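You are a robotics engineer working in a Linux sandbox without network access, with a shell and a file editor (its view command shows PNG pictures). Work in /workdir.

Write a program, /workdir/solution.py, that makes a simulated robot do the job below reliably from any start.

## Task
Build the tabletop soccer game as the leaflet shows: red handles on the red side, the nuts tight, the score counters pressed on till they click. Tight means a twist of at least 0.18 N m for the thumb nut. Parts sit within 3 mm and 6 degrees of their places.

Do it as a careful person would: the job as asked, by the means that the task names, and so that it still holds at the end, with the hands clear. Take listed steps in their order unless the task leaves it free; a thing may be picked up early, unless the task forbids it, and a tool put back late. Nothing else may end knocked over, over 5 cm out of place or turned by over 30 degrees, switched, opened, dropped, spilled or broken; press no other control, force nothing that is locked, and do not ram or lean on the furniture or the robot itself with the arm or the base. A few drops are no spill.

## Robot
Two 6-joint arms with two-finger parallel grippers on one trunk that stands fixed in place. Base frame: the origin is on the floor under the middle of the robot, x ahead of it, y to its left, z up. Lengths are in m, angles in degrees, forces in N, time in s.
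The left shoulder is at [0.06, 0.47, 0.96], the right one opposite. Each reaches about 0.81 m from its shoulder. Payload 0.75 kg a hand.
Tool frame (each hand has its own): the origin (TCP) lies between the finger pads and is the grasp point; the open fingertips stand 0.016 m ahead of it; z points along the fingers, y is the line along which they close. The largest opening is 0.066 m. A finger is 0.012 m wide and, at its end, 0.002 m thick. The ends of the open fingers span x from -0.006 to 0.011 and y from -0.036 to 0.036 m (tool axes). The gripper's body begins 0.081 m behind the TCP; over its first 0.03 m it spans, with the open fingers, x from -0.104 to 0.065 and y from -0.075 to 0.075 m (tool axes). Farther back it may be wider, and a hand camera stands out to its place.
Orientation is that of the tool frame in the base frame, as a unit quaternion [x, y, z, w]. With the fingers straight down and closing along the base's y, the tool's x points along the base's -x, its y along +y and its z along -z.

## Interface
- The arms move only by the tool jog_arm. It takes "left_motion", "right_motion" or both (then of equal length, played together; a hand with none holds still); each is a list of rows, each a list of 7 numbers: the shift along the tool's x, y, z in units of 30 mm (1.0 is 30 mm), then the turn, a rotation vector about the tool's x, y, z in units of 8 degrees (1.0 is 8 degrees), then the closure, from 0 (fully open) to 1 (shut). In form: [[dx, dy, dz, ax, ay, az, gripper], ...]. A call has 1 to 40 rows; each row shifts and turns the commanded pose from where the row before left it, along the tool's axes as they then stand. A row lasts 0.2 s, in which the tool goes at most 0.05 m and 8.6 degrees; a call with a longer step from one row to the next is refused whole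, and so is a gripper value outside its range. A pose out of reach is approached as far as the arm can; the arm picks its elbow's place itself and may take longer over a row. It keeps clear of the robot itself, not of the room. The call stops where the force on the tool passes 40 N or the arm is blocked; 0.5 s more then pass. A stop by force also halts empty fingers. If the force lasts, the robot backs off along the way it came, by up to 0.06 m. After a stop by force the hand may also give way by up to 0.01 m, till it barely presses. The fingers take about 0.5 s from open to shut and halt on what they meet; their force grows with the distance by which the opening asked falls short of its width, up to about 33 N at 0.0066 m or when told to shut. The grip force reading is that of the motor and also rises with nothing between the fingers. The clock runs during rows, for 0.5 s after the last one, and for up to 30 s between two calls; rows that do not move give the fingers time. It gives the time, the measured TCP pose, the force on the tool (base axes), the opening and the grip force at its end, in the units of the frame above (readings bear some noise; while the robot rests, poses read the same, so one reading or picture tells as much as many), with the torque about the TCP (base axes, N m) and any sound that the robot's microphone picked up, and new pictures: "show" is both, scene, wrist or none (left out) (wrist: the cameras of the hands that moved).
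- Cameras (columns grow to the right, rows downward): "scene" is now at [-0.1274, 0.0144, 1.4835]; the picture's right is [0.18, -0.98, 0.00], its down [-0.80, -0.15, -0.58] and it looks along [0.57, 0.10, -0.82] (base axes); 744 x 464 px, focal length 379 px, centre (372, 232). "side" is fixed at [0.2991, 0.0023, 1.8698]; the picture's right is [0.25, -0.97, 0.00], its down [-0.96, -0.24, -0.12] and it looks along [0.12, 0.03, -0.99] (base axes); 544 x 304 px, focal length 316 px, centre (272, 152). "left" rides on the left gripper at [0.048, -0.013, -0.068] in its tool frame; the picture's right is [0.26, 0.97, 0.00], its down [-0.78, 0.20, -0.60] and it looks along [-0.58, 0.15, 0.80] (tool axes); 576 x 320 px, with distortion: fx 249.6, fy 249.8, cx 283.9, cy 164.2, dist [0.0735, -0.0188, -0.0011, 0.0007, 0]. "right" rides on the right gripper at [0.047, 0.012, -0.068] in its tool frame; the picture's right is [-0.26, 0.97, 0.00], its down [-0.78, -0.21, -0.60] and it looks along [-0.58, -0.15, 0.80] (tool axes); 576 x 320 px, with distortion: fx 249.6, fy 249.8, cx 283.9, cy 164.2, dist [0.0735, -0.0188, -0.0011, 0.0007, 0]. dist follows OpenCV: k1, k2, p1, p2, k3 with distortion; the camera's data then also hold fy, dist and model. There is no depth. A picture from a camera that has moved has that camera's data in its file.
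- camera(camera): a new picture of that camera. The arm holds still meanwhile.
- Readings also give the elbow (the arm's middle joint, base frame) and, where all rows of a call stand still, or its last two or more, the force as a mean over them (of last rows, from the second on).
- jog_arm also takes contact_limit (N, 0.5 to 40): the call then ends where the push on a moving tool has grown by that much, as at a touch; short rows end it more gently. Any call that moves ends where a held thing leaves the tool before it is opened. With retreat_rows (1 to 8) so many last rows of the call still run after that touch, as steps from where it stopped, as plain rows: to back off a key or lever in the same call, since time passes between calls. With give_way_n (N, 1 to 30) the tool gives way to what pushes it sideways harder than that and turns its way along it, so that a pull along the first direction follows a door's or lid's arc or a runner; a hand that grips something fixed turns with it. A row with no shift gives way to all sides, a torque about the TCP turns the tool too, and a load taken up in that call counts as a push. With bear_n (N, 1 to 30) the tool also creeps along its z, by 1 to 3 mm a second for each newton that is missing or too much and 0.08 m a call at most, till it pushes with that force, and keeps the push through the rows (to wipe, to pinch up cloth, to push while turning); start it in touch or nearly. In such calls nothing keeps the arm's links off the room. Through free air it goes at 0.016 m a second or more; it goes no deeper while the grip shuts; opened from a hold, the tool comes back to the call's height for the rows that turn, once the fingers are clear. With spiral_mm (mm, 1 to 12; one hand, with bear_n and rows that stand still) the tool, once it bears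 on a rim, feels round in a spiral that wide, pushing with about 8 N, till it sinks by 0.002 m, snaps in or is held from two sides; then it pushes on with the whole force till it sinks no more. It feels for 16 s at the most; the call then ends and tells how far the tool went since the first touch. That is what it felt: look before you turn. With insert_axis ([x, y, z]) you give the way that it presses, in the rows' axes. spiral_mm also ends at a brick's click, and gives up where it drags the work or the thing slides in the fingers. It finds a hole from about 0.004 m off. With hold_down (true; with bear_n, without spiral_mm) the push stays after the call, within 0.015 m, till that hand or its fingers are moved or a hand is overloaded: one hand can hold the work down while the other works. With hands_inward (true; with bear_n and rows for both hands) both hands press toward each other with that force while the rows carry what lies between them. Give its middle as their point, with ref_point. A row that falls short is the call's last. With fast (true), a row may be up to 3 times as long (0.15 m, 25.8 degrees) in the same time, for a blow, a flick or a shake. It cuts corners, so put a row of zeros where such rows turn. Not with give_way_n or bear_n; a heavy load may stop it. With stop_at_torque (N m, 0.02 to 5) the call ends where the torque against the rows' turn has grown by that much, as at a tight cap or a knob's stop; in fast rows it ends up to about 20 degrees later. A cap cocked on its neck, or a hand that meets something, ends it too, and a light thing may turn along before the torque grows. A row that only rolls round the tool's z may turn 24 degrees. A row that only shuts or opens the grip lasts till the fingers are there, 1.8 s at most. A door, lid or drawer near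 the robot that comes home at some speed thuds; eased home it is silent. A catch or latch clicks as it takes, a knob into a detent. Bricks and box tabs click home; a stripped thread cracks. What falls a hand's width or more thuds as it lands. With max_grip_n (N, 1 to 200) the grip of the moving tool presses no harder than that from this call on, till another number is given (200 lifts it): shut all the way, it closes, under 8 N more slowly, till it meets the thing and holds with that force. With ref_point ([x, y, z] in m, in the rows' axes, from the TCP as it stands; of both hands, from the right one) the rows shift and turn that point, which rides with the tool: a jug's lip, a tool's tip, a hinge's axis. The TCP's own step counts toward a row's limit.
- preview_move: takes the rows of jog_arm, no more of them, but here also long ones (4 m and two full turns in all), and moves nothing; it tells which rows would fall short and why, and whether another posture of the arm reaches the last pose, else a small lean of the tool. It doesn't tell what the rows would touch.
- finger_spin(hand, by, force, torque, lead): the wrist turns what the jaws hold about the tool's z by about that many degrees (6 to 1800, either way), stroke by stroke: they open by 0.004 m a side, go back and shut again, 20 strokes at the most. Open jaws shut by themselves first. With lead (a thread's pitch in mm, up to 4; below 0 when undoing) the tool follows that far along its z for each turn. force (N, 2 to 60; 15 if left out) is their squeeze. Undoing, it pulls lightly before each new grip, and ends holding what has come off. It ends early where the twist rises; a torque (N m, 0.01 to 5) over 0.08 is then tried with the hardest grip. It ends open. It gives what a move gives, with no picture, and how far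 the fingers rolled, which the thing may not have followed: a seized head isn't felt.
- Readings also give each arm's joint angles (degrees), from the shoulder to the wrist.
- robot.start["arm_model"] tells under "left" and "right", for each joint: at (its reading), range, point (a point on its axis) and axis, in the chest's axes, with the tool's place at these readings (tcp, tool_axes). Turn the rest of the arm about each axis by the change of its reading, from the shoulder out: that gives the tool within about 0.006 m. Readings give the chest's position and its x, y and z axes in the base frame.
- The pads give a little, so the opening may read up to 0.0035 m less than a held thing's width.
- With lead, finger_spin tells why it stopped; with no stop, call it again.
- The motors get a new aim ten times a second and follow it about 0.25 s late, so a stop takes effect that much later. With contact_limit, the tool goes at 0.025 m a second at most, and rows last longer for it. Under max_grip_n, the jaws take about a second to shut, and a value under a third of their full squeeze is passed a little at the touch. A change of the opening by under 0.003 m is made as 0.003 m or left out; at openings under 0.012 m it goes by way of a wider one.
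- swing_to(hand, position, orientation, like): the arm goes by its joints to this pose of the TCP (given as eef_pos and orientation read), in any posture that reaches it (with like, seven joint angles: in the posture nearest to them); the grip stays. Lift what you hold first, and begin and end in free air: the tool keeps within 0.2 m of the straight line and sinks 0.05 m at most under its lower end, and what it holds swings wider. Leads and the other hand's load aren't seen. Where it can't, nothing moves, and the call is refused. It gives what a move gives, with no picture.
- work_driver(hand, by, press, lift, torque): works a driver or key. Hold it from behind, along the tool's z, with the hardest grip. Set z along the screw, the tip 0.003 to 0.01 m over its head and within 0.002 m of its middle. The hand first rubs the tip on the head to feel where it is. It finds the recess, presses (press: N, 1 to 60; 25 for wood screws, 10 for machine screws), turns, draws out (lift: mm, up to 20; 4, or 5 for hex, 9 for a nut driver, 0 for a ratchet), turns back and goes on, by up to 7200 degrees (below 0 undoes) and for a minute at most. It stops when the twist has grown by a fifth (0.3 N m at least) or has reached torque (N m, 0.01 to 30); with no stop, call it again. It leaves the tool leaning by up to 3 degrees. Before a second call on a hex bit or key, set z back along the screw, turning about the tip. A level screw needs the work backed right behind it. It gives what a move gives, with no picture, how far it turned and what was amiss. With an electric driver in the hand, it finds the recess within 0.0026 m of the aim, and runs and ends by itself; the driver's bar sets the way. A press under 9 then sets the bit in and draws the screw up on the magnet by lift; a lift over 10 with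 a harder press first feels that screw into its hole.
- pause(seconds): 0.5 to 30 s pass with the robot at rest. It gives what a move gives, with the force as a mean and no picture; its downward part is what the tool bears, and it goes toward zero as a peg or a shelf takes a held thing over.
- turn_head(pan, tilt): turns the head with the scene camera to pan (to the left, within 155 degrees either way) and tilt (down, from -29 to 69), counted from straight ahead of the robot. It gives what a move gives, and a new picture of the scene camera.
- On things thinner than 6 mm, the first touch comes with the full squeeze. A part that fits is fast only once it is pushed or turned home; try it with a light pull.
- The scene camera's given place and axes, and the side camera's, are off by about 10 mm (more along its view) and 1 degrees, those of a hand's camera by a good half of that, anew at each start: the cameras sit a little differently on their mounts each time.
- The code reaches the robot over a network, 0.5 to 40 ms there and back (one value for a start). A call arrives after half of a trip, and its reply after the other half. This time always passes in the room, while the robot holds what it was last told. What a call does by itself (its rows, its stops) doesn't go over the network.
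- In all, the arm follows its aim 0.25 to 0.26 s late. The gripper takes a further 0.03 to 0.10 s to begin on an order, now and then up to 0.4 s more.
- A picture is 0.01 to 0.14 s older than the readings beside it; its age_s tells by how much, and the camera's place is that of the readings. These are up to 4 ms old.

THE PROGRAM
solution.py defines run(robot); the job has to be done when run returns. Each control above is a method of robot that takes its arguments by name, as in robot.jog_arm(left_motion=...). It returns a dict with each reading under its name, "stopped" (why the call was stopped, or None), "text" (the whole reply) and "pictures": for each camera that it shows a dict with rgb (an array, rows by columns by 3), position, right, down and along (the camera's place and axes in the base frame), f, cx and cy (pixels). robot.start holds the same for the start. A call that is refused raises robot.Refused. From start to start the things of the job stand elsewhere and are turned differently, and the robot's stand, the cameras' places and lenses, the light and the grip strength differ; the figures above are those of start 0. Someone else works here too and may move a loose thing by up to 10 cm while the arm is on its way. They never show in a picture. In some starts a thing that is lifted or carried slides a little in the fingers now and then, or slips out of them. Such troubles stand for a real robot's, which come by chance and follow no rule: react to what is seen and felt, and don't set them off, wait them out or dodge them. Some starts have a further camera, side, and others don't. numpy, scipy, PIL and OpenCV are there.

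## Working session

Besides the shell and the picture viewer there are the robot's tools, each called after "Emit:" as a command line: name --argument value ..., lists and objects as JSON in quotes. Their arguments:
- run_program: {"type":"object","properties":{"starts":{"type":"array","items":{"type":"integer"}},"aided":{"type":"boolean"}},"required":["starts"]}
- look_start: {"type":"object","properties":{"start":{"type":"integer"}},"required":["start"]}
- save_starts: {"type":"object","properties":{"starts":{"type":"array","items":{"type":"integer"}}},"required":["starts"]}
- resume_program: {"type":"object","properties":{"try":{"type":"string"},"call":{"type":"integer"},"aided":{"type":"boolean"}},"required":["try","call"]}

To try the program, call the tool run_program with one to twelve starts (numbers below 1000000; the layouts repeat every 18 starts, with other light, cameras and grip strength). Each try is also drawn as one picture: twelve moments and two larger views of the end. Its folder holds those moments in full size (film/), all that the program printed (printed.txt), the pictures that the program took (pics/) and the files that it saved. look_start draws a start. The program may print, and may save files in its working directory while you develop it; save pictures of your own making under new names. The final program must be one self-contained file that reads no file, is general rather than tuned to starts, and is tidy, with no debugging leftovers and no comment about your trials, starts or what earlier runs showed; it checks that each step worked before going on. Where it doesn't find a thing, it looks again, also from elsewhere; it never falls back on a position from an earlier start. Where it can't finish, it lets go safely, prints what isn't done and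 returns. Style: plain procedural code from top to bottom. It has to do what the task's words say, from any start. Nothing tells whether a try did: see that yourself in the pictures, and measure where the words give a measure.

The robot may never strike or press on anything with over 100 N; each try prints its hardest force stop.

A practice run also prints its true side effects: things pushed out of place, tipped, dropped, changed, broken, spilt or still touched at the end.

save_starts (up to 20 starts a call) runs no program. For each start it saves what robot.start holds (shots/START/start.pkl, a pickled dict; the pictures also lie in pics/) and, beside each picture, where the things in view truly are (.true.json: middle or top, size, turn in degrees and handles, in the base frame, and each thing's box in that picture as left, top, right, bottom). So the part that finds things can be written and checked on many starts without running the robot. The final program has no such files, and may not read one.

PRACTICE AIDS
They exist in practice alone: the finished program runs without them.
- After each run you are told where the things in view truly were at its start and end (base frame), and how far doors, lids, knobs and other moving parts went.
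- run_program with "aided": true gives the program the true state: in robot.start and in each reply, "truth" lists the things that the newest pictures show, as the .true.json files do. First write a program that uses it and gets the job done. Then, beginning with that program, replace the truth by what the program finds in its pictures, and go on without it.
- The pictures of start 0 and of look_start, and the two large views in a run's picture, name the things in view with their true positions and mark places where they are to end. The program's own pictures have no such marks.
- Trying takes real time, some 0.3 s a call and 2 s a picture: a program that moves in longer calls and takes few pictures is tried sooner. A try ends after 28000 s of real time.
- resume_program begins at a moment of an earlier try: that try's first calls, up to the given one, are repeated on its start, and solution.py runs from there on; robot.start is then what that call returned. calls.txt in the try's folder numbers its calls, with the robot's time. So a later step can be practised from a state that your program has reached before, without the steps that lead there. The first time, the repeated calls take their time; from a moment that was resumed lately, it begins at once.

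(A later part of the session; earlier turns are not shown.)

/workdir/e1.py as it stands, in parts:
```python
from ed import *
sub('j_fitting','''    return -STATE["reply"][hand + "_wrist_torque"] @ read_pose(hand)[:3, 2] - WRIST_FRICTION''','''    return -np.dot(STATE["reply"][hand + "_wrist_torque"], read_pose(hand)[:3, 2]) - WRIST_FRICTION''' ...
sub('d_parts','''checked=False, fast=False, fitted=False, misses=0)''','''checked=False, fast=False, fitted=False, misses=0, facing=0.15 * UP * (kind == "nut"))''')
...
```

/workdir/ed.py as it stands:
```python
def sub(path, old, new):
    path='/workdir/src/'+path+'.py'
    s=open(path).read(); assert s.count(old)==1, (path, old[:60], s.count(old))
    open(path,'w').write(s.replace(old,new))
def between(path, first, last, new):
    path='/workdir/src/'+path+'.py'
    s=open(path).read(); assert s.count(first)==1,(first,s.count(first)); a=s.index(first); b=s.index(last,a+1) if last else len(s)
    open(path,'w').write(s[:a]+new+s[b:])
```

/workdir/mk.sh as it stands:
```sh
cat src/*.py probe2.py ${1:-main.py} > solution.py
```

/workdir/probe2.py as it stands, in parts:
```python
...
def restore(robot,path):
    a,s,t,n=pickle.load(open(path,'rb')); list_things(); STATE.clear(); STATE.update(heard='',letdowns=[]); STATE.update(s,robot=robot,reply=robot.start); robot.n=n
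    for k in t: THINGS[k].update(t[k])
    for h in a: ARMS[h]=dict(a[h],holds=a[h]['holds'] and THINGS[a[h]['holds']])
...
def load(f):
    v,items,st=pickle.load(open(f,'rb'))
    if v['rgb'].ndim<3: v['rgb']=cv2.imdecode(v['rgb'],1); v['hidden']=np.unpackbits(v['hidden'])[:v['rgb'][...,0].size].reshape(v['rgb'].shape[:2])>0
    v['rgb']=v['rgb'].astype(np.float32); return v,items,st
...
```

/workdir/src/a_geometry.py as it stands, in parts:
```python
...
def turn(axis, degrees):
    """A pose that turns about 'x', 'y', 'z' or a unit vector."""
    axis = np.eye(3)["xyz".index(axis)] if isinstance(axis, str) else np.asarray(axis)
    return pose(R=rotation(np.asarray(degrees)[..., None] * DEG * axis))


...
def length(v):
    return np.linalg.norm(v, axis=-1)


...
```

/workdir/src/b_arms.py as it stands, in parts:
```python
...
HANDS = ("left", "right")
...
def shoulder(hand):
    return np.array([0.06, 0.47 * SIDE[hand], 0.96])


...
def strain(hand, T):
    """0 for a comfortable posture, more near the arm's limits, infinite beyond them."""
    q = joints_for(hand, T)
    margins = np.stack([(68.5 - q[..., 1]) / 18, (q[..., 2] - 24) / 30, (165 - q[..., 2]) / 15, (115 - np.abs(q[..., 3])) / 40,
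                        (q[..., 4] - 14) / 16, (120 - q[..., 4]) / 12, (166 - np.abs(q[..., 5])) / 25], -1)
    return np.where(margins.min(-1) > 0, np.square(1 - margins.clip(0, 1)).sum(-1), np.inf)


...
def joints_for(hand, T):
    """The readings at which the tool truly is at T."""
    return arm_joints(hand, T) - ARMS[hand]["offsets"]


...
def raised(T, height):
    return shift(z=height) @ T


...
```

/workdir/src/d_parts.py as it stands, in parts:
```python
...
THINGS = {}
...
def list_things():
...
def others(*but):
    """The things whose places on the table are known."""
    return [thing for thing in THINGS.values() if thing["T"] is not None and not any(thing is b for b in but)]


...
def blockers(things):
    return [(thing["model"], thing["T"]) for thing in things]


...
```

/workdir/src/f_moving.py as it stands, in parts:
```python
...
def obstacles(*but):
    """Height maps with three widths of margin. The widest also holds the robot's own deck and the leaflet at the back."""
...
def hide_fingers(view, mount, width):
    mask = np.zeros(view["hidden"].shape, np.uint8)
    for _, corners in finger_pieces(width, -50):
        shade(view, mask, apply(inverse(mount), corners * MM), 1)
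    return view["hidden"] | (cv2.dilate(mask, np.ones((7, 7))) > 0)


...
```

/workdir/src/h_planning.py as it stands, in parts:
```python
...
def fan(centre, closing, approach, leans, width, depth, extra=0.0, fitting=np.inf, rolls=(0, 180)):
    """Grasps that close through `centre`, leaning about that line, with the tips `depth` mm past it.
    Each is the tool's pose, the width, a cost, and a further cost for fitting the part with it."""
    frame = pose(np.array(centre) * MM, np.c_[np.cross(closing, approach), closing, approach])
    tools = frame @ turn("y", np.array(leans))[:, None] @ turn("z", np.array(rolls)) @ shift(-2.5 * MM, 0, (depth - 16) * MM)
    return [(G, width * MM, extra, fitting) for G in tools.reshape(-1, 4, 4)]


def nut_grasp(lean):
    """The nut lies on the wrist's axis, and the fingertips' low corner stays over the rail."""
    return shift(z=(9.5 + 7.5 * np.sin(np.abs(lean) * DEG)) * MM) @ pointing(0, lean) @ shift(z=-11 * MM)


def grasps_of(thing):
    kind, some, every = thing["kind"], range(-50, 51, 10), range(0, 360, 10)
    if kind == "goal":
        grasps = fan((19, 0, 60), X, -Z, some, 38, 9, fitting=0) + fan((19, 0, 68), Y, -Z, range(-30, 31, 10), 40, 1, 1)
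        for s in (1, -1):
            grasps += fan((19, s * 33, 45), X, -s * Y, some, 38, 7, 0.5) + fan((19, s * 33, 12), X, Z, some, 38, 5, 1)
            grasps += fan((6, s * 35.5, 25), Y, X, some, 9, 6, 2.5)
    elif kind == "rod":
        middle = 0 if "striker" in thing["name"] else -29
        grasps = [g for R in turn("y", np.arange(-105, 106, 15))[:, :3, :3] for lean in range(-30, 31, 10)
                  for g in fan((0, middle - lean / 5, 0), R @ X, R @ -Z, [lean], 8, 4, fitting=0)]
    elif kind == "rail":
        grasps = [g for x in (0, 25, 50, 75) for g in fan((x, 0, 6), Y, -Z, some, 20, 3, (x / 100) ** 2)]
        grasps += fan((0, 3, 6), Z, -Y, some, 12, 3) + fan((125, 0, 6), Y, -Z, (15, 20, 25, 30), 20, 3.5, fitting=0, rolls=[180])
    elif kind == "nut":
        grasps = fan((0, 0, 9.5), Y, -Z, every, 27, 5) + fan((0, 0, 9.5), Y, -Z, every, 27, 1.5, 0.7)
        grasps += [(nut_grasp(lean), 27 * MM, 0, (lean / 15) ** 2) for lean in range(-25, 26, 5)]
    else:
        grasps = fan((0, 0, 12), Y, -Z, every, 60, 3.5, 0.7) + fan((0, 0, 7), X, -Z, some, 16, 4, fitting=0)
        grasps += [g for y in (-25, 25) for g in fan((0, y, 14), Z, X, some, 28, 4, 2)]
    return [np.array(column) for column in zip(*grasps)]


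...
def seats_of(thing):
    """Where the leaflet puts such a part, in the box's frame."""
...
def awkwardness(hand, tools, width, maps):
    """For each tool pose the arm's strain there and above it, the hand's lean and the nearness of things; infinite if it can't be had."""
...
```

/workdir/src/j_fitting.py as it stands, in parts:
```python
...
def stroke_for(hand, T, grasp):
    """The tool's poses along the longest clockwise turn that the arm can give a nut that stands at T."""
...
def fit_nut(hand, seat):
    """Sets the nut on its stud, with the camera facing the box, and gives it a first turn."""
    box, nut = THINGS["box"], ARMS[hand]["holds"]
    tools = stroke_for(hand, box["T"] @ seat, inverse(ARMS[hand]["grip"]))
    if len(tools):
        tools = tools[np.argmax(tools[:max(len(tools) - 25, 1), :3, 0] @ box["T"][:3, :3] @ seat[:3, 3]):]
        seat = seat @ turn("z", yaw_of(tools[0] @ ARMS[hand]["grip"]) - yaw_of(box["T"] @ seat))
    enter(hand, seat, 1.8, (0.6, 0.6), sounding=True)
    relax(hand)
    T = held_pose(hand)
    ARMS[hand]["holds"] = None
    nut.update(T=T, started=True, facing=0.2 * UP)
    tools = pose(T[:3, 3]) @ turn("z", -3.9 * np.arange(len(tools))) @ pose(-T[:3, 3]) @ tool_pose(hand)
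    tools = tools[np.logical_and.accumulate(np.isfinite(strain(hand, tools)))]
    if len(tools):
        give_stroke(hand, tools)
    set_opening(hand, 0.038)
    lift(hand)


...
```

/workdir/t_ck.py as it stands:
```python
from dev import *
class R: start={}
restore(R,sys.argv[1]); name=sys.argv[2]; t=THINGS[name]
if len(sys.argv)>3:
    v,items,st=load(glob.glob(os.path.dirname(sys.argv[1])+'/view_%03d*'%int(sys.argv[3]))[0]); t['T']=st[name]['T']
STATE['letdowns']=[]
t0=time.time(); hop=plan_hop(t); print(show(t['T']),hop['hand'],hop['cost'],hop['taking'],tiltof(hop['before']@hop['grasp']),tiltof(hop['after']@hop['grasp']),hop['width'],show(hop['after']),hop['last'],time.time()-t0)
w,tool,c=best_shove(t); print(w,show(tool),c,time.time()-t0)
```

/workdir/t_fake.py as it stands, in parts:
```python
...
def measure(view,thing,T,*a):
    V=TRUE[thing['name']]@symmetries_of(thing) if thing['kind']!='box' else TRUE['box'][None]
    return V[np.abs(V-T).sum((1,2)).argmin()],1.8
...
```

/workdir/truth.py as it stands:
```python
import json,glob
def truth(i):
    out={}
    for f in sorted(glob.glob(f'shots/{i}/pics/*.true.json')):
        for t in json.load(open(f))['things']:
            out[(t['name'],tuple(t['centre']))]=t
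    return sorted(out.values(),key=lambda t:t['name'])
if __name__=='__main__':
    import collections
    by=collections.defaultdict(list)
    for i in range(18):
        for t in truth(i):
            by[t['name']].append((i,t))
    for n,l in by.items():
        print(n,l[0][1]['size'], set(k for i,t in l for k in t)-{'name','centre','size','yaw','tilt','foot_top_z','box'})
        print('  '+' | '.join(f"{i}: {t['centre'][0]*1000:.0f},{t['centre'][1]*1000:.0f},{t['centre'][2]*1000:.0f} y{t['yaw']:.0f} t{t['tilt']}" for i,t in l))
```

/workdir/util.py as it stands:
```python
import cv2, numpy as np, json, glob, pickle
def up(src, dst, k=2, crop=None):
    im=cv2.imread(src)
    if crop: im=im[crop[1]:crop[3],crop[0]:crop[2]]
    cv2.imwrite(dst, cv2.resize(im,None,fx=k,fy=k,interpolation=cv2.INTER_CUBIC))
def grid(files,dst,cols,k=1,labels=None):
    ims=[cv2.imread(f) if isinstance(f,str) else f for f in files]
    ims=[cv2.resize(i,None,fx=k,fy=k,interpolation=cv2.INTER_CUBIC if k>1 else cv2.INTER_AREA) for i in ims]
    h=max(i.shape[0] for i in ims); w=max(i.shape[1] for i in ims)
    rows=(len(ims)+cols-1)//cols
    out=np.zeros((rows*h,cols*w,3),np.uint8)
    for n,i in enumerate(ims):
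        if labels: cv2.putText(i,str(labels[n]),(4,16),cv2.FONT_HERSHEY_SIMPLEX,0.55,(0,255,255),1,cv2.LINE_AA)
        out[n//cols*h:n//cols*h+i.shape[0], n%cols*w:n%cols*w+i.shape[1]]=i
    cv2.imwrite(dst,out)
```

```bash
cd /workdir; python - <<'E'
from dev import *
s=pickle.load(open('shots/6/start.pkl','rb'))
am=s['arm_model']['right']
print([j['range'] for j in (am['joints'] if isinstance(am,dict) and 'joints' in am else am)] if True else '')
for f in sorted(glob.glob('runs/03[89]_start*/ck_cal.pkl')):
    a=pickle.load(open(f,'rb'))[0]; print(f[5:-11],a['left']['offsets'].round(1),a['right']['offsets'].round(1))
from truth import truth
for i in range(18):
    far=[(round(min(length((np.array(t.get('centre',t.get('top')))-shoulder(h))[:2]) for h in HANDS),3),t['name'][-12:]) for t in truth(i)]
    print(i,sorted([x for x in far if not any(w in x[1] for w in ('leaflet','board','rack','box','table'))])[::-1][:4])
E
```

```text
Traceback (most recent call last):
  File "<stdin>", line 4, in <module>
TypeError: string indices must be integers, not 'str'
```

```bash
cd /workdir; python - <<'E'
from dev import *
s=pickle.load(open('shots/6/start.pkl','rb'))
am=s['arm_model']['right']
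print(str(am)[:1200])
for f in sorted(glob.glob('runs/03[89]_start*/ck_cal.pkl')):
    a=pickle.load(open(f,'rb'))[0]; print(f[5:-11],a['left']['offsets'].round(1),a['right']['offsets'].round(1))
from truth import truth
for i in range(18):
    far=[(round(float(min(length((np.array(t.get('centre',t.get('top')))-shoulder(h))[:2]) for h in HANDS)),3),t['name'][-12:]) for t in truth(i)]
    print(i,sorted([x for x in far if not any(w in x[1] for w in ('leaflet','board','rack','box','table'))])[::-1][:4])
E
```

```text
{'at': [53.17, 22.99, 0.0, 70.79, -0.04, 87.06, 52.99], 'range': [[-175.0, 175.0], [-104.0, 70.0], [0.0, 0.0], [2.0, 178.0], [-175.0, 175.0], [-105.0, 126.0], [-175.0, 175.0]], 'point': [[0.06, -0.47, -0.048], [0.06, -0.47, 0.0], [0.06, -0.47, 0.0], [0.1631, -0.3324, 0.2529], [0.2827, -0.1726, 0.2398], [0.3426, -0.0928, 0.2332], [0.3417, -0.094, 0.1285]], 'axis': [[0.0, 0.0, 1.0], [-0.8004, 0.5995, 0.0], [0.0, 0.0, 0.0], [-0.8004, 0.5995, 0.0], [0.5982, 0.7986, -0.0658], [-0.8004, 0.5995, -0.0006], [-0.0082, -0.0119, -0.9999]], 'slides': [False, False, False, False, False, False, False], 'tcp': [0.341, -0.0951, 0.0335], 'tool_axes': [[-1.0, -0.0022, 0.0074], [-0.0023, 0.9999, -0.0119], [-0.0074, -0.0119, -0.9999]]}
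038_start10 [-0.4  0.4 -0.4  2.4 -0.5 -0.3] [-0.1  0.3 -0.7  1.1 -1.1  1.9]
038_start13 [-0.1  0.1 -0.3 -0.6  0.1  0.5] [-1.3 -0.1 -0.3  3.1  1.6  3.3]
038_start15 [ 0.5 -0.1 -0.1 -2.2 -0.3  3.3] [ 0.3  0.1 -0.3 -1.8  1.1  1.9]
038_start17 [ 0.  -0.3  0.6  0.6 -0.9  1.5] [-0.5  0.1 -0.2  1.8 -0.2 -0.8]
038_start3 [ 0.3  0.2 -0.4 -0.7 -0.1 -1.3] [-0.9 -0.1  0.1  2.4 -0.8  3. ]
038_start4 [-0.2  0.1  0.1  0.7 -3.6  2. ] [-0.4  0.1 -0.2  0.8 -3.4 -0.9]
038_start6 [ 0.8 -0.2  0.  -1.3  0.9 -1. ] [-1.2 -0.9  0.5  4.9 -1.  -2.5]
038_start7 [-1.3  0.5 -0.6  1.5 -2.3 -0.6] [-0.4 -0.   0.3 -1.3  0.3  1. ]
039_start0 [-1.4  0.5 -0.6  3.5 -0.9  2.8] [ 0.7  0.  -0.1 -1.8 -0.9 -1.2]
039_start1 [ 0.6 -0.2  0.1 -2.2 -2.7 -0.4] [-0.1  0.4 -0.4 -1.5 -0.9  1.5]
039_start11 [-0.2  0.2 -0.   2.4  2.1 -0. ] [ 1.2  0.  -0.1 -1.1 -1.  -0.1]
039_start12 [ 0.5 -0.2  0.  -2.8 -0.4  2.5] [-1.6 -0.5  0.6  2.8  1.8  1.5]
039_start13 [-0.1 -0.  -0.2 -0.6  0.1  0.5] [-1.3 -0.1 -0.3  3.1  1.6  3.3]
039_start15 [ 0.5 -0.1  0.  -2.2 -0.3  3.3] [ 0.4  0.1 -0.3 -1.8  1.1  1.8]
039_start16 [-0.9  0.   0.3  2.9 -2.  -1.4] [-0.4 -0.1 -0.1  1.3 -1.2  2.1]
039_start17 [ 0.1 -0.3  0.6  0.6 -0.9  1.6] [-0.6  0.2 -0.3  1.8 -0.2 -0.7]
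039_start2 [-0.7 -0.3  0.5  1.3  0.1  0.2] [-0.8 -0.2 -0.   1.9  2.2 -2.5]
039_start6 [ 0.8 -0.  -0.1 -1.3  0.9 -1. ] [-1.2 -0.9  0.5  4.8 -1.  -2.5]
039_start8 [ 1.8  0.   0.1 -1.2  2.6  1.4] [ 0.3 -0.1  0.4  1.8 -3.7 -3.7]
039_start9 [-0.6  0.2 -0.   3.   2.6 -0.3] [-0.  -0.  -0.2  1.1  1.9 -0.6]
0 [(0.694, 'thumb nut'), (0.633, 'thumb nut'), (0.627, 'red goal'), (0.581, 'thumb nut')]
1 [(0.689, 'thumb nut'), (0.583, 'red goal'), (0.57, 'thumb nut'), (0.454, 'blue goal')]
2 [(0.677, 'thumb nut'), (0.638, 'red goal'), (0.591, 'top rail'), (0.589, 'blue goal')]
3 [(0.617, 'thumb nut'), (0.592, 'thumb nut'), (0.568, 'red goal'), (0.533, 'thumb nut')]
4 [(0.626, 'thumb nut'), (0.598, 'red goal'), (0.572, 'thumb nut'), (0.517, 'thumb nut')]
5 [(0.659, 'thumb nut'), (0.633, 'thumb nut'), (0.629, 'red goal'), (0.607, 'thumb nut')]
6 [(0.724, 'thumb nut'), (0.659, 'thumb nut'), (0.648, 'red goal'), (0.61, 'thumb nut')]
7 [(0.651, 'thumb nut'), (0.63, 'red goal'), (0.609, 'thumb nut'), (0.559, 'thumb nut')]
8 [(0.623, 'thumb nut'), (0.568, 'red goal'), (0.562, 'thumb nut'), (0.486, 'thumb nut')]
9 [(0.716, 'thumb nut'), (0.668, 'red goal'), (0.665, 'thumb nut'), (0.616, 'thumb nut')]
10 [(0.693, 'thumb nut'), (0.615, 'red goal'), (0.605, 'thumb nut'), (0.536, ' striker rod')]
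11 [(0.624, 'thumb nut'), (0.569, 'red goal'), (0.563, 'thumb nut'), (0.551, 'top rail')]
12 [(0.629, 'thumb nut'), (0.577, 'red goal'), (0.508, 'thumb nut'), (0.491, 'blue goal')]
13 [(0.727, 'thumb nut'), (0.641, 'red goal'), (0.602, 'thumb nut'), (0.571, 'thumb nut')]
14 [(0.604, 'thumb nut'), (0.575, 'thumb nut'), (0.554, 'thumb nut'), (0.535, 'red goal')]
15 [(0.639, 'thumb nut'), (0.586, 'red goal'), (0.57, 'thumb nut'), (0.472, 'blue goal')]
16 [(0.586, 'thumb nut'), (0.54, 'red goal'), (0.49, 'top rail'), (0.487, 'thumb nut')]
17 [(0.716, 'thumb nut'), (0.706, 'thumb nut'), (0.659, 'thumb nut'), (0.62, 'thumb nut')]
```

```bash
cd /workdir; cat > e3.py <<'E'
from ed import *
sub('a_geometry' if False else 'b_arms','(68.5 - q[..., 1]) / 18','(69.2 - q[..., 1]) / 19')
sub('h_planning','''        grasps += [(nut_grasp(lean)''','''        grasps += fan((0, 0, 9.5), Y, -Z, (45, 50, 55, 125, 130, 135), 27, -1.5, 2.5)
        grasps += [(nut_grasp(lean)''')
sub('j_fitting','''        tools = tools[np.argmax(tools[:max(len(tools) - 25, 1), :3, 0] @ box["T"][:3, :3] @ seat[:3, 3]):]
''','''        starts = tools[:max(len(tools) - 16, 1)]
        facing = starts[:, :3, 0] @ box["T"][:3, :3] @ seat[:3, 3] / length(seat[:2, 3])
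        tools = tools[np.argmax(facing - 2 * np.minimum(strain(hand, raised(starts, 0.05)), 2)):]
''')
E
python e3.py; python t_ck.py runs/039_start6/ck_nut_4.pkl "nut 1"; cat > t_nutstart.py <<'E'
from dev import *
class R: start={}
for s in (0,1,9,13,17,15,6):
    restore(R,'runs/039_start%d/ck_rail_2.pkl'%s); box=THINGS['box']; out=[]
    for seat in seats_of(THINGS['nut 1']):
        S=box['T']@seat; maps=obstacles(THINGS['nut 1'])
        best=min(((awkwardness(h,S@turn('z',np.arange(0,360,15))@nut_grasp(l),.027,maps).min()+(l/15)**2,h,l) for h in HANDS for l in range(0,26,5)))
        _,hand,lean=best
        tools=stroke_for(hand,S,nut_grasp(lean))
        if not len(tools): out.append('%s%d none'%(hand[0],lean)); continue
        starts = tools[:max(len(tools) - 16, 1)]
        facing = starts[:, :3, 0] @ box["T"][:3, :3] @ seat[:3, 3] / length(seat[:2, 3])
        k=np.argmax(facing - 2 * np.minimum(strain(hand, raised(starts, 0.05)), 2))
        out.append('%s%d d%.3f n%d k%d face %.1f j3 %.0f/%.0f'%(hand[0],lean,length((S[:3,3]-shoulder(hand))[:2]),len(tools),k,facing[k],joints_for(hand,tools[k])[2],joints_for(hand,raised(tools[k],.054))[2]))
    print(s,' | '.join(out))
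E
python t_nutstart.py
```

```text
(636.8 -17.1 748.9 yaw -22.5 tilt 0.9) right 8.217253998803383 2.0628637078476375 46 45 0.027 (344.5 17.8 740.1 yaw -149.9 tilt 0.0) False 0.6202869415283203
[1. 0. 0.] (616.7 -17.1 769.8 yaw 180.0 tilt 180.0) inf 0.6885068416595459
0 r10 d0.615 n24 k7 face 0.6 j3 41/33 | r0 d0.547 n80 k44 face 1.0 j3 60/55 | l10 d0.608 n31 k14 face -0.5 j3 47/41 | l0 d0.452 n80 k49 face 1.0 j3 94/90
1 l0 d0.464 n80 k43 face 1.0 j3 89/86 | l5 d0.590 n47 k30 face 0.4 j3 45/38 | r0 d0.491 n80 k37 face 1.0 j3 82/78 | r10 d0.611 n29 k9 face 0.3 j3 44/36
9 l0 d0.341 n80 k45 face 1.0 j3 121/117 | l0 d0.482 n80 k63 face 1.0 j3 84/80 | l0 d0.529 n80 k10 face 1.0 j3 67/62 | l15 d0.629 n23 k6 face -1.0 j3 43/36
13 l0 d0.393 n80 k43 face 1.0 j3 109/105 | l0 d0.523 n80 k63 face 1.0 j3 70/66 | r0 d0.497 n80 k39 face 1.0 j3 79/75 | r5 d0.600 n30 k10 face 0.4 j3 39/30
17 l0 d0.429 n80 k50 face 1.0 j3 99/95 | l5 d0.586 n52 k35 face 0.2 j3 46/40 | l0 d0.554 n80 k14 face 1.0 j3 56/50 | r10 d0.620 n19 k2 face 0.7 j3 35/24
15 l0 d0.400 n80 k39 face 1.0 j3 107/103 | l0 d0.514 n80 k60 face 1.0 j3 73/69 | r0 d0.429 n80 k40 face 1.0 j3 99/96 | r0 d0.531 n80 k19 face 1.0 j3 67/62
6 l0 d0.269 n80 k47 face 1.0 j3 136/132 | l0 d0.417 n80 k63 face 1.0 j3 102/99 | l0 d0.449 n80 k10 face 1.0 j3 94/90 | l0 d0.551 n80 k3 face 0.9 j3 58/53
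```

```bash
cd /workdir; python t_fake.py 11 2>&1 | tail -5 | cut -c1-200; sh mk.sh m_0.py
python - <<'E'
from dev import *
list_things()
v,items,st=load(glob.glob('runs/039_start8/view_105*')[0])
a=pickle.load(open('runs/039_start8/ck_cal.pkl','rb'))[0]['right']
t0=time.time(); m=hide_fingers(v,a['mount'],.019); print(time.time()-t0, m.mean(), v['hidden'].mean())
v['hidden']=v['hidden']|m
for n,t in st.items(): THINGS[n].update(t)
box=THINGS['box']; print(measure(v,box,box['T'],np.diag([3,3,1.5,.45,.45,.9]),blockers(others(box)))[1])
E
```

```text
==  red_striker_rod 1767 2520 cpu 39
look blue striker rod 1.8 (413.5 81.7 796.0 yaw 82.0 tilt 0.0)
seating blue striker rod: across 0.0 above 0.0
==  blue_striker_rod 1771 2533 cpu 39
['box', 'board', 'rack'] 207
0.000522613525390625 0.5905815972222223 0.3724283854166667
1.5806236336701107
```

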